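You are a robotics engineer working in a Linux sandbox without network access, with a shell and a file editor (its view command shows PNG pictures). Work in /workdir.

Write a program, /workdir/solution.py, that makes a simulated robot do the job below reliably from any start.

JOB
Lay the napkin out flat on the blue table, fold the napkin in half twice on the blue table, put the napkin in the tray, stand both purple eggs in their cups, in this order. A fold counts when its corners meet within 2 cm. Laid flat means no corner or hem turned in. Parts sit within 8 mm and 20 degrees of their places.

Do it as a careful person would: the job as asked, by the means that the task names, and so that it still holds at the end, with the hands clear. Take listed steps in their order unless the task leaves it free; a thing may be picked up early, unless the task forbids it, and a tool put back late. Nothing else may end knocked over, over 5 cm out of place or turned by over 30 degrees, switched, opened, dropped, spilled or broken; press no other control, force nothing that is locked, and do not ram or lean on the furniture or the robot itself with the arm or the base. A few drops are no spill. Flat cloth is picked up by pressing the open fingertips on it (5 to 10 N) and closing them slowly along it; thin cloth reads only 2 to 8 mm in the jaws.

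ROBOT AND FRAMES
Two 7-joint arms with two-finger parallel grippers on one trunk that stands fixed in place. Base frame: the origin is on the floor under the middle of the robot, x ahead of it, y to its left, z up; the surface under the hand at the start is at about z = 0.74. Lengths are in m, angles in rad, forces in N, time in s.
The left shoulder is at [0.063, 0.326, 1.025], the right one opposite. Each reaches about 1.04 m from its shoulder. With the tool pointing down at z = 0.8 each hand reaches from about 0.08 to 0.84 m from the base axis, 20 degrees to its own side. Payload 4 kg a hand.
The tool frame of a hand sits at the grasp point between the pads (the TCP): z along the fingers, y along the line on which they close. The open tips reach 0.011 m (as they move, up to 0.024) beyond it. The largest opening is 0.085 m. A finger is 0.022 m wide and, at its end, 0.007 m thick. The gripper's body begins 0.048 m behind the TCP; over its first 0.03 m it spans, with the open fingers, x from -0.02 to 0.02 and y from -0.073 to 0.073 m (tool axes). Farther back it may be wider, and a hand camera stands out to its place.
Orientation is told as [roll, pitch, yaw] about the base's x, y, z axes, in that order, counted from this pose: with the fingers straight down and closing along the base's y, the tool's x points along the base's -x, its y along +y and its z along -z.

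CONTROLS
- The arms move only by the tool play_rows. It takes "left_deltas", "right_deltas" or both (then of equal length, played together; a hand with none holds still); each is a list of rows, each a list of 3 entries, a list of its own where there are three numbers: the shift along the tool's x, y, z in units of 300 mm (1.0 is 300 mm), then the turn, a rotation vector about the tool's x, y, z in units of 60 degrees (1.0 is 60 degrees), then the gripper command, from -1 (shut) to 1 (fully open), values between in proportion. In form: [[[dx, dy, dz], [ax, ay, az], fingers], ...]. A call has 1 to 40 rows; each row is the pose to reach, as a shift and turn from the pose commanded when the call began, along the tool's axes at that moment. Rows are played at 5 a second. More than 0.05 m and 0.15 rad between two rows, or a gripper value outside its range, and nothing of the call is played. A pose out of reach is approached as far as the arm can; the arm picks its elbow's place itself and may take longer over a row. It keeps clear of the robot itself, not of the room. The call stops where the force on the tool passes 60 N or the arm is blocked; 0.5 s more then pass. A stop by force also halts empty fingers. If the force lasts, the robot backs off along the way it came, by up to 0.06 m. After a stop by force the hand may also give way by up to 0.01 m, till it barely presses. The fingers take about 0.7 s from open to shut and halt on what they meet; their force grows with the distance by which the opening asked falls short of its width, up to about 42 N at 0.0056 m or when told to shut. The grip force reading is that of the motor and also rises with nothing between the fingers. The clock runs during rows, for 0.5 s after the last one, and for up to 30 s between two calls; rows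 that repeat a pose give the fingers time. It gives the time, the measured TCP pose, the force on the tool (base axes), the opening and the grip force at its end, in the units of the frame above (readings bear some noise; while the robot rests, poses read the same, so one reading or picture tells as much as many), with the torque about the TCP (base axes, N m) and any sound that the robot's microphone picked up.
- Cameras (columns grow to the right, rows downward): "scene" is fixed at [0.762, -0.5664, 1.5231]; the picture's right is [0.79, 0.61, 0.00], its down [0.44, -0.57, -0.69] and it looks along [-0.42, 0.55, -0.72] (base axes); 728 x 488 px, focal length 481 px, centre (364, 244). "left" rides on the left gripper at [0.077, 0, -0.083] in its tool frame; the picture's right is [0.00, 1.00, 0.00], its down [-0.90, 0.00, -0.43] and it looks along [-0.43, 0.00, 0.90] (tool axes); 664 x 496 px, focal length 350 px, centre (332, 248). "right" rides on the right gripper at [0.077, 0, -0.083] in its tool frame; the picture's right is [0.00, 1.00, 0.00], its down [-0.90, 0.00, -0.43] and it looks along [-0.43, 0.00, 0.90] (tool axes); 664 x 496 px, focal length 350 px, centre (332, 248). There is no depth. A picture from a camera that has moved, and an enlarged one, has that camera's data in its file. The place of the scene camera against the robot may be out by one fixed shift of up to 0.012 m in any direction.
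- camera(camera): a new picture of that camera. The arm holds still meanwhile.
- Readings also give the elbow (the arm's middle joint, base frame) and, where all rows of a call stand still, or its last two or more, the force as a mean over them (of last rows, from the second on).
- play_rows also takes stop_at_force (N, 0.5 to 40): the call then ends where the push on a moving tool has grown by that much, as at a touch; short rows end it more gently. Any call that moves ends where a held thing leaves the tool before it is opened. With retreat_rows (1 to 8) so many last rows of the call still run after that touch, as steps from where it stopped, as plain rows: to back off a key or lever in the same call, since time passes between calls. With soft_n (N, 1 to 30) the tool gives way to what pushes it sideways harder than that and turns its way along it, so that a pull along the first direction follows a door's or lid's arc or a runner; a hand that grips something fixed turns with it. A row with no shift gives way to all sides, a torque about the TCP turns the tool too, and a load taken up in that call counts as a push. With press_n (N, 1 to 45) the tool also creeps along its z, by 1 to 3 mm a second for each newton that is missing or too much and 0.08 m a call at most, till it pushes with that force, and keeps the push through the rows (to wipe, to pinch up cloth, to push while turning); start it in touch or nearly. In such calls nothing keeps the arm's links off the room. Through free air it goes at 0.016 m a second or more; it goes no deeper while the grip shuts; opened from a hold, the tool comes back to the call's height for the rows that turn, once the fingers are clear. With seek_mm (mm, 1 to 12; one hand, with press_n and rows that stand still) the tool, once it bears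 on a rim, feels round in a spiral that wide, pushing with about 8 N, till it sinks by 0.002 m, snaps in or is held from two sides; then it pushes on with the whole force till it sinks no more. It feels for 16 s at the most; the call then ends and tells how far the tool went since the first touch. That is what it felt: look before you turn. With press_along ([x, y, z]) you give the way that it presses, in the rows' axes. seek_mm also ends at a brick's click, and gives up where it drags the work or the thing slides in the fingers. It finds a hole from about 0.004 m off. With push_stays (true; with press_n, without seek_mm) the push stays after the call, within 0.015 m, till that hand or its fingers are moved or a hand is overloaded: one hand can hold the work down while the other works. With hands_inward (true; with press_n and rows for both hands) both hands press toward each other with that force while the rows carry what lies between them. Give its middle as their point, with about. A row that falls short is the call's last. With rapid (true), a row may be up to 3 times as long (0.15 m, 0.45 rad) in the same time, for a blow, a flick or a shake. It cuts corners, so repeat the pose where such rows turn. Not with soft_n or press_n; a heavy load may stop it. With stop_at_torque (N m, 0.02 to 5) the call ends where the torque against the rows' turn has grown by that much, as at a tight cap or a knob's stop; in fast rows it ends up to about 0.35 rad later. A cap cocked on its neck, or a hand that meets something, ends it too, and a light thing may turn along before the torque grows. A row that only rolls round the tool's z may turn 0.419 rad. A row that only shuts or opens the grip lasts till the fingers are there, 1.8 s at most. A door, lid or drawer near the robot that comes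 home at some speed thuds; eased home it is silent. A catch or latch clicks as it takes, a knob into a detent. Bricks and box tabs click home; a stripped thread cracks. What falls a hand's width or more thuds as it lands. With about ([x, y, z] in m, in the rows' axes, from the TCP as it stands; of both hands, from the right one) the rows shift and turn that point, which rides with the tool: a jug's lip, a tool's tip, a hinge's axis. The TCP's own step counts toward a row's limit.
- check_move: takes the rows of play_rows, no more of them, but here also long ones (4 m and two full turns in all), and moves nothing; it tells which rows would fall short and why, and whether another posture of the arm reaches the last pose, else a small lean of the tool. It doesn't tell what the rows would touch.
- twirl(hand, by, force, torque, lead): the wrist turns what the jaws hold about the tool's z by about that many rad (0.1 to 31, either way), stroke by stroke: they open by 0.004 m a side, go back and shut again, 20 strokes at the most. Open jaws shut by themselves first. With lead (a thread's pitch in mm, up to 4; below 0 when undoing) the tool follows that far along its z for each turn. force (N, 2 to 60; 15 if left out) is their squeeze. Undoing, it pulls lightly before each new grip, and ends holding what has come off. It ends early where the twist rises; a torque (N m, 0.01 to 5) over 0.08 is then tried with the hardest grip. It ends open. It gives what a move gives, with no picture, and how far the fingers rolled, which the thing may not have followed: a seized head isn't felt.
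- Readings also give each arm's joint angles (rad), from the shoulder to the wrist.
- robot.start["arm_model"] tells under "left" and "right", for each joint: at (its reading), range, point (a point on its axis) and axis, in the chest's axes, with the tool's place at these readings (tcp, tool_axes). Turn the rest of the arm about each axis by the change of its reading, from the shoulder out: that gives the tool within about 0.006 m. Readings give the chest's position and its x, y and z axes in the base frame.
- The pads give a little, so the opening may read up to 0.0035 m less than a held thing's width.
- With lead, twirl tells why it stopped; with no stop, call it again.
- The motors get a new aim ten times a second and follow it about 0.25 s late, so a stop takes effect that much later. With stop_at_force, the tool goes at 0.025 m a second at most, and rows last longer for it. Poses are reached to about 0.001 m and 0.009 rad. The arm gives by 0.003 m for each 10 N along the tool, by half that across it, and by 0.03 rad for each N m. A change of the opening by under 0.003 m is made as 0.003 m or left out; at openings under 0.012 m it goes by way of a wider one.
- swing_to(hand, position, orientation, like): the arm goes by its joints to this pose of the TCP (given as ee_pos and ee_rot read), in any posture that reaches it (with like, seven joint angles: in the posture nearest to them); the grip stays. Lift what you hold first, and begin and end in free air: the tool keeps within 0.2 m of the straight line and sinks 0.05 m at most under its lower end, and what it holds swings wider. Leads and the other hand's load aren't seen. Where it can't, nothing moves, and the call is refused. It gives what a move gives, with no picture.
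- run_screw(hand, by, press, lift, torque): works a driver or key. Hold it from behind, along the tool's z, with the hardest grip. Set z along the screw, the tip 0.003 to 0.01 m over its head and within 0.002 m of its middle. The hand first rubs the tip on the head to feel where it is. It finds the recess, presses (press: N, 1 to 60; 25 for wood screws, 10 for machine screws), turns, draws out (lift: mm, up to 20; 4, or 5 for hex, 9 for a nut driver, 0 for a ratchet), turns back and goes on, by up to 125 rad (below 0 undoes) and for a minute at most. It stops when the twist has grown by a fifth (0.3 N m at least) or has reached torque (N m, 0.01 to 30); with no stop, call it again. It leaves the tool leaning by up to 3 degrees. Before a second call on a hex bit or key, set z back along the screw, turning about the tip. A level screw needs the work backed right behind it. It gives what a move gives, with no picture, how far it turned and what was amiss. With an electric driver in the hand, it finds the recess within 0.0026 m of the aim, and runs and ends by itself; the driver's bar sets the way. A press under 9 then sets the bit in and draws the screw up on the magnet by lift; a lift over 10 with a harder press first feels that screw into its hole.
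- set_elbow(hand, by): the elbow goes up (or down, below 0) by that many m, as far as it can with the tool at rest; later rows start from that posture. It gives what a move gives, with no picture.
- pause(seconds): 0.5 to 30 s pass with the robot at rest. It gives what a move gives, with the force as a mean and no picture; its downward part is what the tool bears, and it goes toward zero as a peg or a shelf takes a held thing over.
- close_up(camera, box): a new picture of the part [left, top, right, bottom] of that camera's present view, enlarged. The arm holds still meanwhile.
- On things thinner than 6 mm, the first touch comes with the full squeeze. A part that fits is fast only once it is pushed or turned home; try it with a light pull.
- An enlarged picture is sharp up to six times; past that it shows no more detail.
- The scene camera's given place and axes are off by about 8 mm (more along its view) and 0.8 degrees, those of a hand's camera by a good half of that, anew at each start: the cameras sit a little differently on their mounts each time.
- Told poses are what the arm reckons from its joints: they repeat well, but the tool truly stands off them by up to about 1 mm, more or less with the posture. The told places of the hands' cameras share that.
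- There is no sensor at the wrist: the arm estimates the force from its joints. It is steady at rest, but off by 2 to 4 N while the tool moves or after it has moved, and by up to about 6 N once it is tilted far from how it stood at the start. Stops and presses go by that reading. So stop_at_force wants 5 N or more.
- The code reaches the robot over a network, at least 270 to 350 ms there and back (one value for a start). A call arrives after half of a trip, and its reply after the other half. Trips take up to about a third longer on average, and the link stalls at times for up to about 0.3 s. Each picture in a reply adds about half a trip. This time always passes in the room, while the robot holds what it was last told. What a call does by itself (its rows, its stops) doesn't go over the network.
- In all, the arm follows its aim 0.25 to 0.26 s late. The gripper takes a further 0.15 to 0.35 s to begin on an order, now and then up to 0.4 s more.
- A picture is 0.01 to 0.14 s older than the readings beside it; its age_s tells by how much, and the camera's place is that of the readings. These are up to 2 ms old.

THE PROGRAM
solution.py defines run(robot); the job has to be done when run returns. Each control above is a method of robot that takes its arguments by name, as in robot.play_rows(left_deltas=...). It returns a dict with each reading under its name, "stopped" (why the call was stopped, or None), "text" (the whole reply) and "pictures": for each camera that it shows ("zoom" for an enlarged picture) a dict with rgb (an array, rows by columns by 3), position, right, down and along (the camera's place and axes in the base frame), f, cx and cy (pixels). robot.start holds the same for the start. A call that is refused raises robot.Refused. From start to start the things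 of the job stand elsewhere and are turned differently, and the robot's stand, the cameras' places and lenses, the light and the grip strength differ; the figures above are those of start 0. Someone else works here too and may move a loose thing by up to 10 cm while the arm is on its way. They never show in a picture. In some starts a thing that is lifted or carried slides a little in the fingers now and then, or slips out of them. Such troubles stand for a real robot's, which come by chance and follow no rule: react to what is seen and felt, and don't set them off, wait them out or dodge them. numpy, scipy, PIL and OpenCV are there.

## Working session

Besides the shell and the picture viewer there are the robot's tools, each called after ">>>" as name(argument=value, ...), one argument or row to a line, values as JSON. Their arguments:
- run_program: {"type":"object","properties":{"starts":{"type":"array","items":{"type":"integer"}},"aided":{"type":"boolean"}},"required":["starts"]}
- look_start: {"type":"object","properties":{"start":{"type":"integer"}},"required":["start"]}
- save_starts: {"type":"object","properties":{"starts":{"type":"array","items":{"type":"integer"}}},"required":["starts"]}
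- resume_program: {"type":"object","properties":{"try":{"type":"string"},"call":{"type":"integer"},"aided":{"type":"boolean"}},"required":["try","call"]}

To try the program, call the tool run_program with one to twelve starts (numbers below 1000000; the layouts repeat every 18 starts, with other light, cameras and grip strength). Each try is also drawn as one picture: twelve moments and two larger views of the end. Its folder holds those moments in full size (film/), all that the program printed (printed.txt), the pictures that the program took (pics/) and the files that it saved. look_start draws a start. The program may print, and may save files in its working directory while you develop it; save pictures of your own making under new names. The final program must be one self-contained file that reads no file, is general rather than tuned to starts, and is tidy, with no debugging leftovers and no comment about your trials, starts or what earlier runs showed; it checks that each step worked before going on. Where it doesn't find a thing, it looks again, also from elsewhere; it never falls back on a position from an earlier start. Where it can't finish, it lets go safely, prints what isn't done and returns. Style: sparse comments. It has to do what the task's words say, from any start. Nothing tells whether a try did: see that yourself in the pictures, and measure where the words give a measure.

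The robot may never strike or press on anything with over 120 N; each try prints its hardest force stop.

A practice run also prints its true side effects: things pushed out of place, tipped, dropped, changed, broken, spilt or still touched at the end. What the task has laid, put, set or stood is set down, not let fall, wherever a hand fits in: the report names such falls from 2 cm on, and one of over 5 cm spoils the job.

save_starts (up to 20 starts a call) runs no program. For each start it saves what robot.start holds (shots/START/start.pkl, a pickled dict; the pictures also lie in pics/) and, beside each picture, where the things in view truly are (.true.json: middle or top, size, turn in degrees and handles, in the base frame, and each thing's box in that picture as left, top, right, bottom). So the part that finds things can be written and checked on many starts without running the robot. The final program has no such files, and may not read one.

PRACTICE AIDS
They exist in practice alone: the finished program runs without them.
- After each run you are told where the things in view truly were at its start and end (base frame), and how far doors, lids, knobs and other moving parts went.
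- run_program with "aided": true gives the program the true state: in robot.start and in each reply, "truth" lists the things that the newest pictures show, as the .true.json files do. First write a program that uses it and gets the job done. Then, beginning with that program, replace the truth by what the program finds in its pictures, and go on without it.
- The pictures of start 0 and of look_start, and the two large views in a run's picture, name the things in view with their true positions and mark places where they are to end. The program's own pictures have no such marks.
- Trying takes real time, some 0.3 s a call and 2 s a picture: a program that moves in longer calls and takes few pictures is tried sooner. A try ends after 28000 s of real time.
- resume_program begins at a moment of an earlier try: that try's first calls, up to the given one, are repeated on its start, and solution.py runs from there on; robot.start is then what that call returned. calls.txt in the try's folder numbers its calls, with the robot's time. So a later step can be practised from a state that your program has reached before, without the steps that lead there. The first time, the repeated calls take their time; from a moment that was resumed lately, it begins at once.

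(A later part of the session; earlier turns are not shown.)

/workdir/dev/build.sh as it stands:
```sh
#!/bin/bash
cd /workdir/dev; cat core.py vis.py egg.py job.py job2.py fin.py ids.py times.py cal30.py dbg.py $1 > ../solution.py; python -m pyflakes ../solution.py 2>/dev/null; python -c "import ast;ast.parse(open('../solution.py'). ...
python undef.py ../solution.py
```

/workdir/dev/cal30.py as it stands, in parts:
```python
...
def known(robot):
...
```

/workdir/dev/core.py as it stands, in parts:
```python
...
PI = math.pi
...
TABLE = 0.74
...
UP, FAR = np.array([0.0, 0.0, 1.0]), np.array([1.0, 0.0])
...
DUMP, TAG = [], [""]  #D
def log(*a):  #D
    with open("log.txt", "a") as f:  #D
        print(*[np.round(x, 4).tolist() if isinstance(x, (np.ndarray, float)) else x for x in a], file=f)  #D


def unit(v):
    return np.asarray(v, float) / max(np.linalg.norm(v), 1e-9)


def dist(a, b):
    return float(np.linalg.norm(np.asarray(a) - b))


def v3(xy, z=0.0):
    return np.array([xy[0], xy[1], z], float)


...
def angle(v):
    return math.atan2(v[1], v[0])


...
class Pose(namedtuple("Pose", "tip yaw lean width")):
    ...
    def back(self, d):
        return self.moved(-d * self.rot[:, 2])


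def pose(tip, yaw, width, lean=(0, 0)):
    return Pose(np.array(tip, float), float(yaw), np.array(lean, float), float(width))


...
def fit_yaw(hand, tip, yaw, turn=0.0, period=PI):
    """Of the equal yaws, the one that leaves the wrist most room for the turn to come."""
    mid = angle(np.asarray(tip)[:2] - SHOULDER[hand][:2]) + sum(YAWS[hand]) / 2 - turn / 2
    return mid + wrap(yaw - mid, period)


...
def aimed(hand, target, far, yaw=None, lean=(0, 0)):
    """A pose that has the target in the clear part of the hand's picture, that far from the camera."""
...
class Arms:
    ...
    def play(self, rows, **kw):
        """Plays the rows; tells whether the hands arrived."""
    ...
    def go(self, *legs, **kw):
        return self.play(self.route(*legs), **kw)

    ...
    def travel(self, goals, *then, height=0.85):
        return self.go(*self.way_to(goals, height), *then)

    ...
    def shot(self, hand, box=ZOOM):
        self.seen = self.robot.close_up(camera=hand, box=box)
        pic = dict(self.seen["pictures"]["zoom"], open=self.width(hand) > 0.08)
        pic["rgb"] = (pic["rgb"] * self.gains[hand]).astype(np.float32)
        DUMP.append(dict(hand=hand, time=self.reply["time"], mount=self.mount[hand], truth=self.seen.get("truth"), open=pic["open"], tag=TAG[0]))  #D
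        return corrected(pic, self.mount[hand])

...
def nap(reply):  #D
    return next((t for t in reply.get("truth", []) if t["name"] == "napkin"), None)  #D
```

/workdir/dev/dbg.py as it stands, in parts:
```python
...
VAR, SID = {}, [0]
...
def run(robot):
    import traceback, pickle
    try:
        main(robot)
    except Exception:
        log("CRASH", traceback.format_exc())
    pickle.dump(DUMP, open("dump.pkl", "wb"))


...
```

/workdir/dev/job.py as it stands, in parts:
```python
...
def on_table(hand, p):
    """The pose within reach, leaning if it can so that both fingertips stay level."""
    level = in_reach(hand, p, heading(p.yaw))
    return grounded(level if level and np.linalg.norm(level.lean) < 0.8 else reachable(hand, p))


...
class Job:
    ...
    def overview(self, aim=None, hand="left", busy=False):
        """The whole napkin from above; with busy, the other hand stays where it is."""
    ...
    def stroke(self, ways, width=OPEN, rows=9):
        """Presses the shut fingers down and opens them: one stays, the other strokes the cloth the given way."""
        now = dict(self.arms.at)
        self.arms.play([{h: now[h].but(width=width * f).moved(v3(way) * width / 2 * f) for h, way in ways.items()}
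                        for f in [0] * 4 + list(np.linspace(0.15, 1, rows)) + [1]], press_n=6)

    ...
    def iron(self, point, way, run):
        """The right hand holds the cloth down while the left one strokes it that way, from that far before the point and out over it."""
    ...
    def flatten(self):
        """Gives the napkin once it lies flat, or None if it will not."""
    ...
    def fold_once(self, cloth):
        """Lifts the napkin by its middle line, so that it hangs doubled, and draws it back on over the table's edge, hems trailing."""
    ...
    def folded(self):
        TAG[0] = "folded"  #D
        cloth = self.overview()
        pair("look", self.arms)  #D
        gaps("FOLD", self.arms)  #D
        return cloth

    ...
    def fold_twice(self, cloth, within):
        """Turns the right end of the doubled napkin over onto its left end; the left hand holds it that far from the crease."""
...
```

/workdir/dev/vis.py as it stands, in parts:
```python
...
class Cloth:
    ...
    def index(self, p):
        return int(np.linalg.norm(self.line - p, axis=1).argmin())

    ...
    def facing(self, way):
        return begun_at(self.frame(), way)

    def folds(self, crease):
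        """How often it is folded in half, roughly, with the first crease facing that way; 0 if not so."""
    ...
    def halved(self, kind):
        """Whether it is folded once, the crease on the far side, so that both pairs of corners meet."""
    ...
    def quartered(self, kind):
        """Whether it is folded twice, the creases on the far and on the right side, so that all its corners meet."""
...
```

View /workdir/w/m.png

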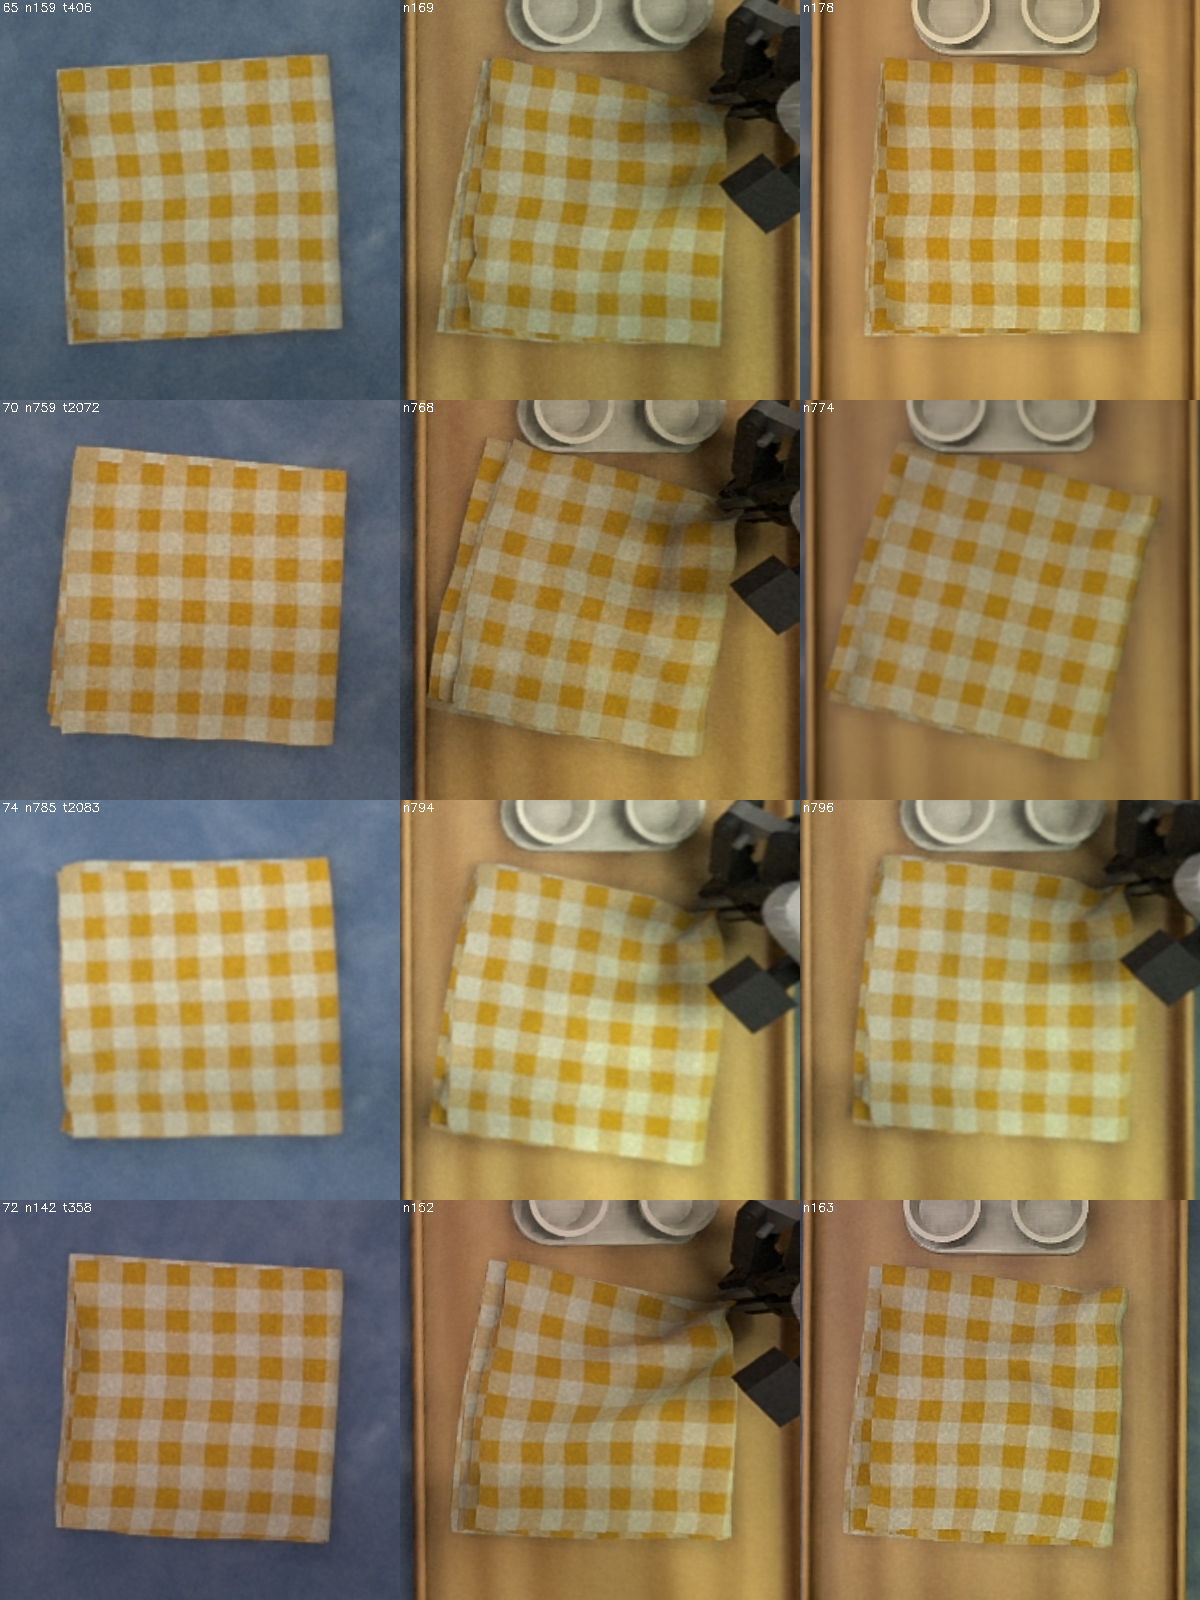

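```bash
cd /workdir/dev; cat m10.py; sed -n '/^def pair/,/^def /p;/^def mark/,/^def /p' dbg.py | head -50; for d in ../runs/086_*; do echo $d $(grep -E "^FOLD" $d/log.txt | head -2 | awk '{print $2,$NF}' | tr '\n' ' '); done
```

```text
def main(robot):
    J, A, sid = known(robot)
    VAR.update(limit=190, accept=1, shots=1)
    J.shake_out = J.open_up = lambda *cloth: 1 / 0
    try:
        J.fold_napkin()
    except ZeroDivisionError:
        pass
def mark(A, origin, along, pairs):
    T = nap(A.seen)
    MARK.clear()
    if T:
        c = np.array(T["own_corners"])
        a = (c[:, :2] - origin) @ along
        moving, fixed = [i for i in range(4) if a[i] < -0.17], [i for i in range(4) if a[i] >= -0.17]
        if pairs:
            moving.sort(key=lambda i: -c[i, 1]); fixed.sort(key=lambda i: -c[i, 1])
        else:
            moving.sort(key=lambda i: -c[i, 2]); fixed.sort(key=lambda i: c[i, 2]); fixed = fixed[:1] * 2 + fixed[1:]
        MARK.update(c=c, along=along, moving=moving, fixed=fixed)


def pair(tag, A, shoot=False, cam="left"):
def pair(tag, A, shoot=False, cam="left"):
    if shoot:
        TAG[0] = tag
        A.shot(cam)
    T = nap(A.seen)
    if T and MARK:
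        c, al = np.array(T["own_corners"]), MARK["along"]
        M = np.array([v3(al), v3(perp(al)), UP])
        f = lambda v: str(np.rint(M @ v * 1000).astype(int).tolist()).replace(" ", "")
        log("  @" + tag, *[f(c[i] - c[j]) for i, j in zip(MARK["moving"], MARK["fixed"])], "B", *[f(c[j] - MARK["c"][j]) for j in MARK["fixed"][-2:]], [A.width(h) for h in HANDS if A.width(h) < 0.02])


def whole(tag, J, f):
../runs/086_start18 143.7 6] 219.9 14
../runs/086_start19 143.7 9] 214.1 21
../runs/086_start20 176.6 5] 252.7 150
../runs/086_start21 147.8 7] 218.2 25
../runs/086_start25 204.8 9] 286.5 159
../runs/086_start27 150.6 10] 223.9 11
../runs/086_start28 143.1 10] 221.6 24
../runs/086_start30 236.8 7] 308.5 20
../runs/086_start31 215.1 9] 284.2 36
../runs/086_start36 210.2 11] 279.3 103
../runs/086_start37 148.2 5] 217.5 13
../runs/086_start39 177.1 3] 246.5 12
```

```bash
cd /workdir/dev; cat > m14.py <<'E'


def state(J, tag):
    A = J.arms
    TAG[0] = tag
    cloth = J.overview()
    T = nap(A.seen)
    c = np.array(T["own_corners"]); lo = c[c[:, 2].argmin()]
    log("STATE", tag, A.reply["time"], "gap", round(1000 * max(dist(p, q) for p in c for q in c)), str(np.rint(1000 * (c - v3(lo, TABLE))).astype(int).tolist()).replace(" ", ""), np.rint(1000 * lo[:2]), cloth.folds(FAR) == 2 and cloth.quartered(J.kind))
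    return cloth


def main(robot):
    J, A, sid = known(robot)
    VAR.update(limit=150, accept=1)
    square = J.flatten()
    J.fold_once(square)
    cloth = J.folded()
    for within in (0.149, 0.135):
        if cloth.halved(J.kind):
            J.fold_twice(cloth, within)
            cloth = state(J, "start")
    if cloth.folds(FAR) != 2:
        1 / 0
    log("KIND", J.kind)

    def side(cloth):
        TAG[0] = "side"
        A.travel({"left": aimed("left", v3(cloth.middle, TABLE), 0.4, lean=(0, 0.7))})
        A.shot("left")

    side(cloth)
    for v in ("SPH", "HSP", "PHS")[[18, 19, 20, 21, 26, 27, 28, 29, 34, 36, 37, 39].index(sid) % 3 if sid in [18, 19, 20, 21, 26, 27, 28, 29, 34, 36, 37, 39] else 0]:
        f = cloth.facing(FAR)
        inward = unit(f[0] - f[2])

        def at(within, z):
            return {"left": on_table("left", pose(v3(f[2] + inward * within, TABLE + z), fit_yaw("left", f[2], angle(inward) + PI / 2), 0))}

        if v == "S":
            A.travel(at(0.075, 0.04), (at(0.075, 0.008), 0.015), height=0.79)
            J.stroke({"left": -inward})
            A.go({"left": A.at["left"].back(0.05)})
        elif v == "P":
            A.travel(at(0.065, 0.03), (at(0.045, 0.011), 0.012), (at(0.014, 0.007), 0.008), height=0.79)
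            A.play([{"left": A.at["left"]}] * 7, press_n=10)
            A.go({"left": A.at["left"].back(0.05)})
        else:
            along, across = unit(f[1] - f[0]), unit(f[0] + f[1] - f[2] - f[3])
            A.travel({h: pose(v3(f[2] + 0.008 * across - d * along, TABLE + 0.06), fit_yaw(h, f[2], PI, 0, 2 * PI), 0, lean * along) for h, d, lean in (("left", 0.06, 0.3), ("right", 0.17, -0.55))})
            J.iron(f[2] + 0.008 * across, along, 0.075)
        cloth = state(J, v)
        if cloth.folds(FAR) != 2:
            break
    1 / 0


def run(robot):
    import traceback, pickle
    try:
        main(robot)
    except Exception:
        log("CRASH", traceback.format_exc())
    pickle.dump(DUMP, open("dump.pkl", "wb"))
    raise SystemError("experiment only")
E
sed -n '/^def known/,/^def /p' dbg.py; ./build.sh m14.py
```

```text
undefined: {}
```

```bash
cd /workdir/dev; grep -n -A22 "def known" cal30.py ids.py times.py dbg.py | cut -c1-170
```

```text
cal30.py:6:def known(robot):
cal30.py-7-    J = Job(robot); A = J.arms
cal30.py-8-    sid, l, r, J.cups, J.tray, J.tray_way = map(np.array, KNOWN[min(KNOWN, key=lambda k: dist(k, robot.start["pictures"]["left"]["position"]))])
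cal30.py-9-    A.mount, J.edge = {"left": l, "right": r}, J.tray[0] - 0.205
cal30.py-10-    log("calib 0", l, r, J.cups); log("tray", J.tray, J.tray_way); log("start", sid)
cal30.py-11-    J.site = np.array([max(J.edge + 0.05, 0.31) + SIDE / 2, J.tray[1] + 0.38])
cal30.py-12-    A.swing("right", pose([0.45, -0.28, 1.02], PI, OPEN))
cal30.py-13-    A.swing("left", pose([0.45, 0.26, 1.02], PI, OPEN))
cal30.py-14-    return J, A, int(sid)
cal30.py-15-
cal30.py-16-
cal30.py:17:def known_as(robot, sid):
cal30.py-18-    J = Job(robot); A = J.arms
cal30.py-19-    _, l, r, J.cups, J.tray, J.tray_way = map(np.array, next(v for v in KNOWN.values() if v[0] == sid))
cal30.py-20-    A.mount, J.edge = {"left": l, "right": r}, J.tray[0] - 0.205
cal30.py-21-    J.site = np.array([max(J.edge + 0.05, 0.31) + SIDE / 2, J.tray[1] + 0.38])
cal30.py-22-    return J, A
```

>>> run_program(
  starts=[18,19,20,21,26,27,28,29,34,36,37,39],
  aided=true,
)

```text
start 18: the program crashed; ended at 149 s after 50 calls; force stops 0; side effects: none; picture: runs/090_start18/film.png
truly, at the start (base frame, m): napkin middle [0.569, 0.157, 0.756], its own corners [[0.532, 0.148, 0.741], [0.465, 0.186, 0.754], [0.565, 0.277, 0.741], [0.7, 0.075, 0.741]], 31% lying open; blue table top [0.597, 0.298, 0.74], turned 90.0 degrees; breakfast tray top [0.452, -0.18, 0.745], turned -90.0 degrees; purple egg middle [0.382, -0.395, 0.775], turned 90.0 degrees; purple egg middle [0.45, -0.395, 0.775], turned 90.0 degrees; double egg cup middle [0.575, -0.18, 0.76], turned 90.0 degrees; tray middle [0.452, -0.18, 0.75], turned -90.0 degrees; drying stand middle [0.416, -0.395, 0.747], turned 180.0 degrees; green iced cake middle [0.417, 0.5, 0.752], turned -175.0 degrees
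truly, at the end (base frame, m): napkin middle [0.38, 0.165, 0.742], its own corners [[0.313, -0.022, 0.741], [0.295, 0.332, 0.748], [0.299, 0.352, 0.748], [0.284, -0.003, 0.749]], 53% lying open; blue table top [0.597, 0.298, 0.74], turned 90.0 degrees; breakfast tray top [0.452, -0.18, 0.745], turned -90.0 degrees; purple egg middle [0.382, -0.395, 0.775], turned 90.0 degrees; purple egg middle [0.45, -0.395, 0.775], turned 90.0 degrees; tray middle [0.452, -0.18, 0.75], turned -90.0 degrees; double egg cup middle [0.575, -0.18, 0.76], turned 90.0 degrees; drying stand middle [0.416, -0.395, 0.747], turned 180.0 degrees
truly, parts that move: pink cake box right back ear turns from 90 (shut) to 0 (open) degrees: 0 at the start, 0 to 0 on the way, 0 at the end; pink cake box right side turns from 90 (shut) to 0 (open) degrees: 0 at the start, 0 to 0 on the way, 0 at the end; pink cake box right lid wing turns from 90 (shut) to 0 (open) degrees: 0 at the start, 0 to 0 on the way, 0 at the end; pink cake box right front ear turns from 90 (shut) to 0 (open) degrees: -0 at the start, -0 to -0 on the way, -0 at the end
Traceback (most recent call last):
  File "solution.py", line 1776, in run
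    raise SystemError("experiment only")
SystemError: experiment only

start 19: the program crashed; ended at 367 s after 136 calls; force stops 0; side effects: none; picture: runs/090_start19/film.png
truly, at the start (base frame, m): napkin middle [0.592, 0.152, 0.757], its own corners [[0.576, 0.114, 0.741], [0.488, 0.175, 0.751], [0.522, 0.257, 0.741], [0.732, 0.102, 0.741]], 31% lying open; blue table top [0.597, 0.248, 0.74], turned 90.0 degrees; breakfast tray top [0.452, -0.23, 0.745], turned -90.0 degrees; purple egg middle [0.346, -0.41, 0.761], turned 173.0 degrees; purple egg middle [0.666, -0.392, 0.761], turned 59.0 degrees; tray middle [0.452, -0.23, 0.75], turned -90.0 degrees; double egg cup middle [0.575, -0.23, 0.76], turned 90.0 degrees; drying stand middle [0.487, -0.415, 0.747], turned -180.0 degrees
truly, at the end (base frame, m): napkin middle [0.361, 0.248, 0.743], its own corners [[0.258, 0.321, 0.743], [0.278, 0.319, 0.742], [0.278, 0.319, 0.741], [0.254, 0.321, 0.746]], 28% lying open; blue table top [0.597, 0.248, 0.74], turned 90.0 degrees; breakfast tray top [0.452, -0.23, 0.745], turned -90.0 degrees; purple egg middle [0.346, -0.41, 0.761], turned 173.0 degrees; purple egg middle [0.666, -0.392, 0.761], turned 59.0 degrees; tray middle [0.452, -0.23, 0.75], turned -90.0 degrees; double egg cup middle [0.575, -0.23, 0.76], turned 90.0 degrees; drying stand middle [0.487, -0.415, 0.747], turned -180.0 degrees
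truly, parts that move: pink cake box right side turns from 90 (shut) to 0 (open) degrees: 0 at the start, 0 to 0 on the way, 0 at the end; pink cake box right back ear turns from 90 (shut) to 0 (open) degrees: 0 at the start, 0 to 0 on the way, 0 at the end; pink cake box right front ear turns from 90 (shut) to 0 (open) degrees: -0 at the start, -0 to -0 on the way, -0 at the end; pink cake box right lid wing turns from 90 (shut) to 0 (open) degrees: 0 at the start, 0 to 0 on the way, 0 at the end; pink cake box lid turns from 90 (shut) to 0 (open) degrees: -0 at the start, -0 to -0 on the way, -0 at the end; pink cake box lid flap turns from 90 (shut) to 0 (open) degrees: 0 at the start, 0 to 0 on the way, 0 at the end; pink cake box inner wall turns from 90 (shut) to 0 (open) degrees: 0 at the start, 0 to 0 on the way, 0 at the end; pink cake box wall top turns from 90 (shut) to 0 (open) degrees: -0 at the start, -0 to -0 on the way, -0 at the end
Traceback (most recent call last):
  File "solution.py", line 1776, in run
    raise SystemError("experiment only")
SystemError: experiment only

start 20: the program crashed; ended at 274 s after 102 calls; force stops 0; side effects: none; picture: runs/090_start20/film.png
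truly, at the start (base frame, m): napkin middle [0.42, 0.152, 0.759], its own corners [[0.364, 0.134, 0.741], [0.317, 0.146, 0.758], [0.375, 0.243, 0.741], [0.597, 0.137, 0.741]], 29% lying open; blue table top [0.547, 0.248, 0.74], turned 90.0 degrees; breakfast tray top [0.402, -0.23, 0.745], turned -90.0 degrees; purple egg middle [0.417, -0.407, 0.775], turned 88.0 degrees; purple egg middle [0.484, -0.41, 0.775], turned 88.0 degrees; double egg cup middle [0.525, -0.23, 0.76], turned 90.0 degrees; tray middle [0.402, -0.23, 0.75], turned -90.0 degrees; drying stand middle [0.451, -0.408, 0.747], turned 178.0 degrees; green iced cake middle [0.367, 0.45, 0.752], turned -175.0 degrees
truly, at the end (base frame, m): napkin middle [0.372, 0.238, 0.743], its own corners [[0.275, 0.315, 0.748], [0.284, 0.318, 0.746], [0.284, 0.322, 0.741], [0.411, 0.265, 0.751]], 26% lying open; blue table top [0.547, 0.248, 0.74], turned 90.0 degrees; breakfast tray top [0.402, -0.23, 0.745], turned -90.0 degrees; purple egg middle [0.417, -0.407, 0.775], turned 88.0 degrees; purple egg middle [0.484, -0.41, 0.775], turned 88.0 degrees; tray middle [0.402, -0.23, 0.75], turned -90.0 degrees; double egg cup middle [0.525, -0.23, 0.76], turned 90.0 degrees; drying stand middle [0.451, -0.408, 0.747], turned 178.0 degrees
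truly, parts that move: pink cake box right back ear turns from 90 (shut) to 0 (open) degrees: 0 at the start, 0 to 0 on the way, 0 at the end; pink cake box right side turns from 90 (shut) to 0 (open) degrees: 0 at the start, 0 to 0 on the way, 0 at the end; pink cake box right front ear turns from 90 (shut) to 0 (open) degrees: -0 at the start, -0 to -0 on the way, -0 at the end; pink cake box right lid wing turns from 90 (shut) to 0 (open) degrees: 0 at the start, 0 to 0 on the way, 0 at the end; pink cake box back wall turns from 90 (shut) to 0 (open) degrees: -0 at the start, -0 to -0 on the way, -0 at the end; pink cake box front wall turns from 90 (shut) to 0 (open) degrees: -0 at the start, -0 to -0 on the way, -0 at the end; pink cake box wall top turns from 90 (shut) to 0 (open) degrees: -0 at the start, -0 to -0 on the way, -0 at the end; pink cake box lid flap turns from 90 (shut) to 0 (open) degrees: 0 at the start, 0 to 0 on the way, 0 at the end
Traceback (most recent call last):
  File "solution.py", line 1776, in run
    raise SystemError("experiment only")
SystemError: experiment only

start 21: the program crashed; ended at 341 s after 123 calls; force stops 0; side effects: none; picture: runs/090_start21/film.png
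truly, at the start (base frame, m): napkin middle [0.646, 0.212, 0.756], its own corners [[0.609, 0.199, 0.741], [0.552, 0.261, 0.751], [0.631, 0.322, 0.741], [0.769, 0.108, 0.742]], 32% lying open; blue table top [0.697, 0.348, 0.74], turned 90.0 degrees; breakfast tray top [0.552, -0.13, 0.745], turned -90.0 degrees; purple egg middle [0.442, -0.31, 0.761], turned -150.0 degrees; purple egg middle [0.77, -0.295, 0.761], turned 133.0 degrees; green iced cake middle [0.517, 0.55, 0.752], turned -175.0 degrees; drying stand middle [0.587, -0.315, 0.747], turned -180.0 degrees; tray middle [0.552, -0.13, 0.75], turned -90.0 degrees
truly, at the end (base frame, m): napkin middle [0.48, 0.334, 0.743], its own corners [[0.382, 0.419, 0.743], [0.392, 0.409, 0.742], [0.393, 0.405, 0.741], [0.426, 0.426, 0.751]], 26% lying open; blue table top [0.697, 0.348, 0.74], turned 90.0 degrees; breakfast tray top [0.552, -0.13, 0.745], turned -90.0 degrees; purple egg middle [0.442, -0.31, 0.761], turned -150.0 degrees; purple egg middle [0.77, -0.295, 0.761], turned 133.0 degrees; tray middle [0.552, -0.13, 0.75], turned -90.0 degrees; drying stand middle [0.587, -0.315, 0.747], turned -180.0 degrees; double egg cup middle [0.675, -0.13, 0.76], turned 90.0 degrees
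truly, parts that move: pink cake box right back ear turns from 90 (shut) to 0 (open) degrees: 0 at the start, 0 to 0 on the way, 0 at the end; pink cake box right side turns from 90 (shut) to 0 (open) degrees: 0 at the start, 0 to 0 on the way, 0 at the end; pink cake box right lid wing turns from 90 (shut) to 0 (open) degrees: 0 at the start, 0 to 0 on the way, 0 at the end; pink cake box right front ear turns from 90 (shut) to 0 (open) degrees: -0 at the start, -0 to -0 on the way, -0 at the end; pink cake box back wall turns from 90 (shut) to 0 (open) degrees: -0 at the start, -0 to -0 on the way, -0 at the end; pink cake box lid turns from 90 (shut) to 0 (open) degrees: -0 at the start, -0 to -0 on the way, -0 at the end; pink cake box front wall turns from 90 (shut) to 0 (open) degrees: -0 at the start, -0 to -0 on the way, -0 at the end; pink cake box lid flap turns from 90 (shut) to 0 (open) degrees: 0 at the start, 0 to 0 on the way, 0 at the end
Traceback (most recent call last):
  File "solution.py", line 1776, in run
    raise SystemError("experiment only")
SystemError: experiment only

start 26: the program crashed; ended at 183 s after 69 calls; force stops 0; side effects: none; picture: runs/090_start26/film.png
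truly, at the start (base frame, m): napkin middle [0.644, 0.104, 0.758], its own corners [[0.614, 0.079, 0.741], [0.556, 0.111, 0.785], [0.623, 0.203, 0.741], [0.796, 0.065, 0.741]], 34% lying open; blue table top [0.647, 0.198, 0.74], turned 90.0 degrees; breakfast tray top [0.502, -0.28, 0.745], turned -90.0 degrees; purple egg middle [0.443, -0.467, 0.775], turned 90.0 degrees; purple egg middle [0.778, -0.415, 0.761], turned 90.0 degrees; green iced cake middle [0.467, 0.4, 0.752], turned -175.0 degrees; drying stand middle [0.477, -0.467, 0.747], turned -180.0 degrees
truly, at the end (base frame, m): napkin middle [0.525, 0.107, 0.741], its own corners [[0.698, 0.284, 0.741], [0.399, 0.264, 0.741], [0.349, -0.067, 0.743], [0.704, -0.07, 0.741]], 97% lying open; blue table top [0.647, 0.198, 0.74], turned 90.0 degrees; breakfast tray top [0.502, -0.28, 0.745], turned -90.0 degrees; purple egg middle [0.443, -0.467, 0.775], turned 90.0 degrees; purple egg middle [0.778, -0.415, 0.761], turned 90.0 degrees; tray middle [0.502, -0.28, 0.75], turned -90.0 degrees; drying stand middle [0.477, -0.467, 0.747], turned -180.0 degrees; double egg cup middle [0.625, -0.28, 0.76], turned 90.0 degrees
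truly, parts that move: pink cake box right front ear turns from 90 (shut) to 0 (open) degrees: -0 at the start, -0 to -0 on the way, -0 at the end; pink cake box right side turns from 90 (shut) to 0 (open) degrees: 0 at the start, 0 to 0 on the way, 0 at the end; pink cake box right back ear turns from 90 (shut) to 0 (open) degrees: 0 at the start, 0 to 0 on the way, 0 at the end; pink cake box right lid wing turns from 90 (shut) to 0 (open) degrees: 0 at the start, 0 to 0 on the way, 0 at the end; pink cake box back wall turns from 90 (shut) to 0 (open) degrees: -0 at the start, -0 to -0 on the way, -0 at the end; pink cake box lid turns from 90 (shut) to 0 (open) degrees: -0 at the start, -0 to -0 on the way, -0 at the end; pink cake box lid flap turns from 90 (shut) to 0 (open) degrees: 0 at the start, 0 to 0 on the way, 0 at the end; pink cake box front wall turns from 90 (shut) to 0 (open) degrees: -0 at the start, -0 to -0 on the way, -0 at the end
Traceback (most recent call last):
  File "solution.py", line 1776, in run
    raise SystemError("experiment only")
SystemError: experiment only

start 27: the program crashed; ended at 325 s after 115 calls; force stops 0; side effects: none; picture: runs/090_start27/film.png
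truly, at the start (base frame, m): napkin middle [0.484, 0.236, 0.755], its own corners [[0.448, 0.221, 0.741], [0.393, 0.289, 0.745], [0.506, 0.329, 0.741], [0.594, 0.114, 0.741]], 32% lying open; blue table top [0.547, 0.398, 0.74], turned 90.0 degrees; breakfast tray top [0.402, -0.08, 0.745], turned -90.0 degrees; purple egg middle [0.264, -0.277, 0.761], turned 26.0 degrees; purple egg middle [0.595, -0.292, 0.761], turned 42.0 degrees; double egg cup middle [0.525, -0.08, 0.76], turned 90.0 degrees; tray middle [0.402, -0.08, 0.75], turned -90.0 degrees; green iced cake middle [0.367, 0.6, 0.752], turned -175.0 degrees; drying stand middle [0.437, -0.265, 0.747], turned -180.0 degrees; pink cake box right back ear middle [0.488, 0.692, 0.741], turned to 0.0 degrees (shut 90.0, open 0.0); pink cake box right lid wing middle [0.574, 0.702, 0.741], turned to 0.0 degrees (shut 90.0, open 0.0); pink cake box right side middle [0.4, 0.692, 0.741], turned to 0.0 degrees (shut 90.0, open 0.0); pink cake box right front ear middle [0.31, 0.692, 0.741], turned to -0.0 degrees (shut 90.0, open 0.0); pink cake box lid middle [0.572, 0.8, 0.741], turned to -0.0 degrees (shut 90.0, open 0.0); pink cake box back wall middle [0.489, 0.8, 0.741], turned to -0.0 degrees (shut 90.0, open 0.0); pink cake box lid flap middle [0.65, 0.8, 0.741], turned to 0.0 degrees (shut 90.0, open 0.0)
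truly, at the end (base frame, m): napkin middle [0.348, 0.393, 0.743], its own corners [[0.259, 0.472, 0.744], [0.259, 0.475, 0.742], [0.259, 0.475, 0.741], [0.263, 0.476, 0.752]], 26% lying open; blue table top [0.547, 0.398, 0.74], turned 90.0 degrees; breakfast tray top [0.402, -0.08, 0.745], turned -90.0 degrees; purple egg middle [0.264, -0.277, 0.761], turned 26.0 degrees; purple egg middle [0.595, -0.292, 0.761], turned 42.0 degrees; tray middle [0.402, -0.08, 0.75], turned -90.0 degrees; double egg cup middle [0.525, -0.08, 0.76], turned 90.0 degrees; drying stand middle [0.437, -0.265, 0.747], turned -180.0 degrees
truly, parts that move: pink cake box right back ear turns from 90 (shut) to 0 (open) degrees: 0 at the start, 0 to 0 on the way, 0 at the end; pink cake box right lid wing turns from 90 (shut) to 0 (open) degrees: 0 at the start, 0 to 0 on the way, 0 at the end; pink cake box right side turns from 90 (shut) to 0 (open) degrees: 0 at the start, 0 to 0 on the way, 0 at the end; pink cake box right front ear turns from 90 (shut) to 0 (open) degrees: -0 at the start, -0 to -0 on the way, -0 at the end; pink cake box lid turns from 90 (shut) to 0 (open) degrees: -0 at the start, -0 to -0 on the way, -0 at the end; pink cake box back wall turns from 90 (shut) to 0 (open) degrees: -0 at the start, -0 to -0 on the way, -0 at the end; pink cake box lid flap turns from 90 (shut) to 0 (open) degrees: 0 at the start, 0 to 0 on the way, 0 at the end; pink cake box front wall turns from 90 (shut) to 0 (open) degrees: -0 at the start, -0 to -0 on the way, -0 at the end
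Traceback (most recent call last):
  File "solution.py", line 1776, in run
    raise SystemError("experiment only")
SystemError: experiment only

start 28: the program crashed; ended at 270 s after 102 calls; force stops 0; side effects: none; picture: runs/090_start28/film.png
truly, at the start (base frame, m): napkin middle [0.544, 0.262, 0.756], its own corners [[0.505, 0.252, 0.741], [0.444, 0.294, 0.748], [0.549, 0.363, 0.741], [0.69, 0.18, 0.743]], 33% lying open; blue table top [0.547, 0.348, 0.74], turned 90.0 degrees; breakfast tray top [0.402, -0.13, 0.745], turned -90.0 degrees; purple egg middle [0.353, -0.31, 0.775], turned 70.0 degrees; purple egg middle [0.65, -0.268, 0.761], turned 25.0 degrees; double egg cup middle [0.525, -0.13, 0.76], turned 90.0 degrees; tray middle [0.402, -0.13, 0.75], turned -90.0 degrees; drying stand middle [0.384, -0.322, 0.747], turned 160.0 degrees; green iced cake middle [0.367, 0.55, 0.752], turned -175.0 degrees
truly, at the end (base frame, m): napkin middle [0.368, 0.338, 0.743], its own corners [[0.278, 0.43, 0.741], [0.294, 0.419, 0.742], [0.293, 0.421, 0.741], [0.267, 0.415, 0.742]], 28% lying open; blue table top [0.547, 0.348, 0.74], turned 90.0 degrees; breakfast tray top [0.402, -0.13, 0.745], turned -90.0 degrees; purple egg middle [0.353, -0.31, 0.775], turned 70.0 degrees; purple egg middle [0.65, -0.268, 0.761], turned 25.0 degrees; tray middle [0.402, -0.13, 0.75], turned -90.0 degrees; double egg cup middle [0.525, -0.13, 0.76], turned 90.0 degrees; drying stand middle [0.384, -0.322, 0.747], turned 160.0 degrees
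truly, parts that move: pink cake box right back ear turns from 90 (shut) to 0 (open) degrees: 0 at the start, 0 to 0 on the way, 0 at the end; pink cake box right lid wing turns from 90 (shut) to 0 (open) degrees: 0 at the start, 0 to 0 on the way, 0 at the end; pink cake box right side turns from 90 (shut) to 0 (open) degrees: 0 at the start, 0 to 0 on the way, 0 at the end; pink cake box right front ear turns from 90 (shut) to 0 (open) degrees: -0 at the start, -0 to -0 on the way, -0 at the end; pink cake box lid turns from 90 (shut) to 0 (open) degrees: -0 at the start, -0 to -0 on the way, -0 at the end; pink cake box back wall turns from 90 (shut) to 0 (open) degrees: -0 at the start, -0 to -0 on the way, -0 at the end; pink cake box lid flap turns from 90 (shut) to 0 (open) degrees: 0 at the start, 0 to 0 on the way, 0 at the end; pink cake box front wall turns from 90 (shut) to 0 (open) degrees: -0 at the start, -0 to -0 on the way, -0 at the end
Traceback (most recent call last):
  File "solution.py", line 1776, in run
    raise SystemError("experiment only")
SystemError: experiment only

start 29: the program crashed; ended at 312 s after 115 calls; force stops 0; side effects: none; picture: runs/090_start29/film.png
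truly, at the start (base frame, m): napkin middle [0.651, 0.239, 0.758], its own corners [[0.611, 0.213, 0.74], [0.546, 0.241, 0.747], [0.625, 0.327, 0.741], [0.813, 0.186, 0.741]], 35% lying open; breakfast tray top [0.502, -0.18, 0.745], turned -90.0 degrees; purple egg middle [0.714, -0.316, 0.761], turned 108.0 degrees; purple egg middle [0.354, -0.361, 0.761], turned -4.0 degrees; green iced cake middle [0.467, 0.5, 0.752], turned -175.0 degrees; drying stand middle [0.537, -0.365, 0.747], turned -180.0 degrees
truly, at the end (base frame, m): napkin middle [0.416, 0.275, 0.742], its own corners [[0.328, 0.357, 0.743], [0.33, 0.355, 0.742], [0.328, 0.359, 0.741], [0.326, 0.355, 0.748]], 26% lying open; blue table top [0.647, 0.298, 0.74], turned 90.0 degrees; breakfast tray top [0.502, -0.18, 0.745], turned -90.0 degrees; purple egg middle [0.714, -0.316, 0.761], turned 108.0 degrees; purple egg middle [0.354, -0.361, 0.761], turned -4.0 degrees; tray middle [0.502, -0.18, 0.75], turned -90.0 degrees; drying stand middle [0.537, -0.365, 0.747], turned -180.0 degrees; double egg cup middle [0.625, -0.18, 0.76], turned 90.0 degrees
truly, parts that move: pink cake box right back ear turns from 90 (shut) to 0 (open) degrees: 0 at the start, 0 to 0 on the way, 0 at the end; pink cake box right lid wing turns from 90 (shut) to 0 (open) degrees: 0 at the start, 0 to 0 on the way, 0 at the end; pink cake box right side turns from 90 (shut) to 0 (open) degrees: 0 at the start, 0 to 0 on the way, 0 at the end; pink cake box right front ear turns from 90 (shut) to 0 (open) degrees: -0 at the start, -0 to -0 on the way, -0 at the end; pink cake box lid turns from 90 (shut) to 0 (open) degrees: -0 at the start, -0 to -0 on the way, -0 at the end; pink cake box back wall turns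 from 90 (shut) to 0 (open) degrees: -0 at the start, -0 to -0 on the way, -0 at the end; pink cake box lid flap turns from 90 (shut) to 0 (open) degrees: 0 at the start, 0 to 0 on the way, 0 at the end; pink cake box front wall turns from 90 (shut) to 0 (open) degrees: -0 at the start, -0 to -0 on the way, -0 at the end
Traceback (most recent call last):
  File "solution.py", line 1776, in run
    raise SystemError("experiment only")
SystemError: experiment only

start 34: the program crashed; ended at 352 s after 129 calls; force stops 0; side effects: none; picture: runs/090_start34/film.png
truly, at the start (base frame, m): napkin middle [0.508, 0.107, 0.756], its own corners [[0.49, 0.076, 0.74], [0.428, 0.056, 0.745], [0.402, 0.193, 0.741], [0.671, 0.115, 0.742]], 36% lying open; blue table top [0.547, 0.198, 0.74], turned 90.0 degrees; breakfast tray top [0.402, -0.28, 0.745], turned -90.0 degrees; purple egg middle [0.355, -0.54, 0.761], turned -165.0 degrees; purple egg middle [0.527, -0.501, 0.775], turned 89.0 degrees; double egg cup middle [0.525, -0.28, 0.76], turned 90.0 degrees; drying stand middle [0.493, -0.501, 0.747], turned 179.0 degrees; tray middle [0.402, -0.28, 0.75], turned -90.0 degrees; green iced cake middle [0.367, 0.4, 0.752], turned -175.0 degrees
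truly, at the end (base frame, m): napkin middle [0.347, 0.195, 0.742], its own corners [[0.263, 0.276, 0.751], [0.266, 0.283, 0.741], [0.268, 0.288, 0.745], [0.27, 0.286, 0.746]], 26% lying open; blue table top [0.547, 0.198, 0.74], turned 90.0 degrees; breakfast tray top [0.399, -0.294, 0.745], turned -89.0 degrees; purple egg middle [0.355, -0.54, 0.761], turned -165.0 degrees; purple egg middle [0.527, -0.501, 0.775], turned 89.0 degrees; tray middle [0.399, -0.294, 0.75], turned -89.0 degrees; double egg cup middle [0.522, -0.291, 0.76], turned 91.0 degrees; drying stand middle [0.493, -0.501, 0.747], turned 179.0 degrees
truly, parts that move: pink cake box right back ear turns from 90 (shut) to 0 (open) degrees: 0 at the start, 0 to 0 on the way, 0 at the end; pink cake box right side turns from 90 (shut) to 0 (open) degrees: 0 at the start, 0 to 0 on the way, 0 at the end; pink cake box right front ear turns from 90 (shut) to 0 (open) degrees: -0 at the start, -0 to -0 on the way, -0 at the end; pink cake box right lid wing turns from 90 (shut) to 0 (open) degrees: 0 at the start, 0 to 0 on the way, 0 at the end; pink cake box front wall turns from 90 (shut) to 0 (open) degrees: -0 at the start, -0 to -0 on the way, -0 at the end; pink cake box back wall turns from 90 (shut) to 0 (open) degrees: -0 at the start, -0 to -0 on the way, -0 at the end; pink cake box lid turns from 90 (shut) to 0 (open) degrees: -0 at the start, -0 to -0 on the way, -0 at the end; pink cake box inner wall turns from 90 (shut) to 0 (open) degrees: 0 at the start, 0 to 0 on the way, 0 at the end
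Traceback (most recent call last):
  File "solution.py", line 1776, in run
    raise SystemError("experiment only")
SystemError: experiment only

start 36: the program crashed; ended at 343 s after 126 calls; force stops 0; side effects: none; picture: runs/090_start36/film.png
truly, at the start (base frame, m): napkin middle [0.569, 0.157, 0.756], its own corners [[0.532, 0.149, 0.741], [0.465, 0.186, 0.754], [0.565, 0.277, 0.741], [0.7, 0.075, 0.741]], 31% lying open; blue table top [0.597, 0.298, 0.74], turned 90.0 degrees; breakfast tray top [0.452, -0.18, 0.745], turned -90.0 degrees; purple egg middle [0.382, -0.395, 0.775], turned 90.0 degrees; purple egg middle [0.45, -0.395, 0.775], turned 90.0 degrees; double egg cup middle [0.575, -0.18, 0.76], turned 90.0 degrees; tray middle [0.452, -0.18, 0.75], turned -90.0 degrees; drying stand middle [0.416, -0.395, 0.747], turned 180.0 degrees; green iced cake middle [0.417, 0.5, 0.752], turned -175.0 degrees
truly, at the end (base frame, m): napkin middle [0.35, 0.291, 0.743], its own corners [[0.267, 0.376, 0.746], [0.276, 0.383, 0.742], [0.278, 0.38, 0.741], [0.265, 0.376, 0.748]], 27% lying open; blue table top [0.597, 0.298, 0.74], turned 90.0 degrees; breakfast tray top [0.452, -0.18, 0.745], turned -90.0 degrees; purple egg middle [0.382, -0.395, 0.775], turned 90.0 degrees; purple egg middle [0.45, -0.395, 0.775], turned 90.0 degrees; tray middle [0.452, -0.18, 0.75], turned -90.0 degrees; double egg cup middle [0.575, -0.18, 0.76], turned 90.0 degrees; drying stand middle [0.416, -0.395, 0.747], turned 180.0 degrees
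truly, parts that move: pink cake box right side turns from 90 (shut) to 0 (open) degrees: 0 at the start, 0 to 0 on the way, 0 at the end; pink cake box right back ear turns from 90 (shut) to 0 (open) degrees: 0 at the start, 0 to 0 on the way, 0 at the end; pink cake box right lid wing turns from 90 (shut) to 0 (open) degrees: 0 at the start, 0 to 0 on the way, 0 at the end; pink cake box right front ear turns from 90 (shut) to 0 (open) degrees: -0 at the start, -0 to -0 on the way, -0 at the end; pink cake box back wall turns from 90 (shut) to 0 (open) degrees: -0 at the start, -0 to -0 on the way, -0 at the end; pink cake box lid turns from 90 (shut) to 0 (open) degrees: -0 at the start, -0 to -0 on the way, -0 at the end; pink cake box lid flap turns from 90 (shut) to 0 (open) degrees: 0 at the start, 0 to 0 on the way, 0 at the end; pink cake box left side turns from 90 (shut) to 0 (open) degrees: 0 at the start, 0 to 0 on the way, 0 at the end
Traceback (most recent call last):
  File "solution.py", line 1776, in run
    raise SystemError("experiment only")
SystemError: experiment only

start 37: the program crashed; ended at 270 s after 99 calls; force stops 0; side effects: none; picture: runs/090_start37/film.png
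truly, at the start (base frame, m): napkin middle [0.592, 0.152, 0.757], its own corners [[0.576, 0.114, 0.741], [0.488, 0.175, 0.751], [0.522, 0.257, 0.741], [0.732, 0.102, 0.741]], 31% lying open; blue table top [0.597, 0.248, 0.74], turned 90.0 degrees; breakfast tray top [0.452, -0.23, 0.745], turned -90.0 degrees; purple egg middle [0.346, -0.41, 0.761], turned 173.0 degrees; purple egg middle [0.666, -0.392, 0.761], turned 59.0 degrees; drying stand middle [0.487, -0.415, 0.747], turned -180.0 degrees; green iced cake middle [0.417, 0.45, 0.752], turned -175.0 degrees
truly, at the end (base frame, m): napkin middle [0.358, 0.239, 0.743], its own corners [[0.266, 0.314, 0.746], [0.272, 0.319, 0.742], [0.272, 0.317, 0.741], [0.264, 0.315, 0.749]], 26% lying open; blue table top [0.597, 0.248, 0.74], turned 90.0 degrees; breakfast tray top [0.452, -0.23, 0.745], turned -90.0 degrees; purple egg middle [0.346, -0.41, 0.761], turned 173.0 degrees; purple egg middle [0.666, -0.392, 0.761], turned 59.0 degrees; tray middle [0.452, -0.23, 0.75], turned -90.0 degrees; double egg cup middle [0.575, -0.23, 0.76], turned 90.0 degrees; drying stand middle [0.487, -0.415, 0.747], turned -180.0 degrees
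truly, parts that move: pink cake box right side turns from 90 (shut) to 0 (open) degrees: 0 at the start, 0 to 0 on the way, 0 at the end; pink cake box right back ear turns from 90 (shut) to 0 (open) degrees: 0 at the start, 0 to 0 on the way, 0 at the end; pink cake box right front ear turns from 90 (shut) to 0 (open) degrees: -0 at the start, -0 to -0 on the way, -0 at the end; pink cake box right lid wing turns from 90 (shut) to 0 (open) degrees: 0 at the start, 0 to 0 on the way, 0 at the end; pink cake box back wall turns from 90 (shut) to 0 (open) degrees: -0 at the start, -0 to -0 on the way, -0 at the end; pink cake box lid turns from 90 (shut) to 0 (open) degrees: -0 at the start, -0 to -0 on the way, -0 at the end; pink cake box front wall turns from 90 (shut) to 0 (open) degrees: -0 at the start, -0 to -0 on the way, -0 at the end; pink cake box lid flap turns from 90 (shut) to 0 (open) degrees: 0 at the start, 0 to 0 on the way, 0 at the end
Traceback (most recent call last):
  File "solution.py", line 1776, in run
    raise SystemError("experiment only")
SystemError: experiment only

start 39: the program crashed; ended at 308 s after 113 calls; force stops 0; side effects: none; picture: runs/090_start39/film.png
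truly, at the start (base frame, m): napkin middle [0.646, 0.212, 0.756], its own corners [[0.609, 0.199, 0.741], [0.552, 0.261, 0.751], [0.631, 0.321, 0.741], [0.769, 0.108, 0.742]], 32% lying open; blue table top [0.697, 0.348, 0.74], turned 90.0 degrees; breakfast tray top [0.552, -0.13, 0.745], turned -90.0 degrees; purple egg middle [0.442, -0.31, 0.761], turned -150.0 degrees; purple egg middle [0.77, -0.296, 0.761], turned 133.0 degrees
truly, at the end (base frame, m): napkin middle [0.462, 0.346, 0.743], its own corners [[0.362, 0.425, 0.741], [0.38, 0.417, 0.741], [0.379, 0.417, 0.741], [0.358, 0.427, 0.746]], 28% lying open; blue table top [0.697, 0.348, 0.74], turned 90.0 degrees; breakfast tray top [0.552, -0.13, 0.745], turned -90.0 degrees; purple egg middle [0.442, -0.31, 0.761], turned -150.0 degrees; purple egg middle [0.77, -0.296, 0.761], turned 133.0 degrees; tray middle [0.552, -0.13, 0.75], turned -90.0 degrees; drying stand middle [0.587, -0.315, 0.747], turned -180.0 degrees; double egg cup middle [0.675, -0.13, 0.76], turned 90.0 degrees
truly, parts that move: pink cake box right back ear turns from 90 (shut) to 0 (open) degrees: 0 at the start, 0 to 0 on the way, 0 at the end; pink cake box right side turns from 90 (shut) to 0 (open) degrees: 0 at the start, 0 to 0 on the way, 0 at the end; pink cake box right lid wing turns from 90 (shut) to 0 (open) degrees: 0 at the start, 0 to 0 on the way, 0 at the end; pink cake box right front ear turns from 90 (shut) to 0 (open) degrees: -0 at the start, -0 to -0 on the way, -0 at the end; pink cake box lid turns from 90 (shut) to 0 (open) degrees: -0 at the start, -0 to -0 on the way, -0 at the end; pink cake box lid flap turns from 90 (shut) to 0 (open) degrees: 0 at the start, 0 to 0 on the way, 0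 at the end
Traceback (most recent call last):
  File "solution.py", line 1776, in run
    raise SystemError("experiment only")
SystemError: experiment only
```

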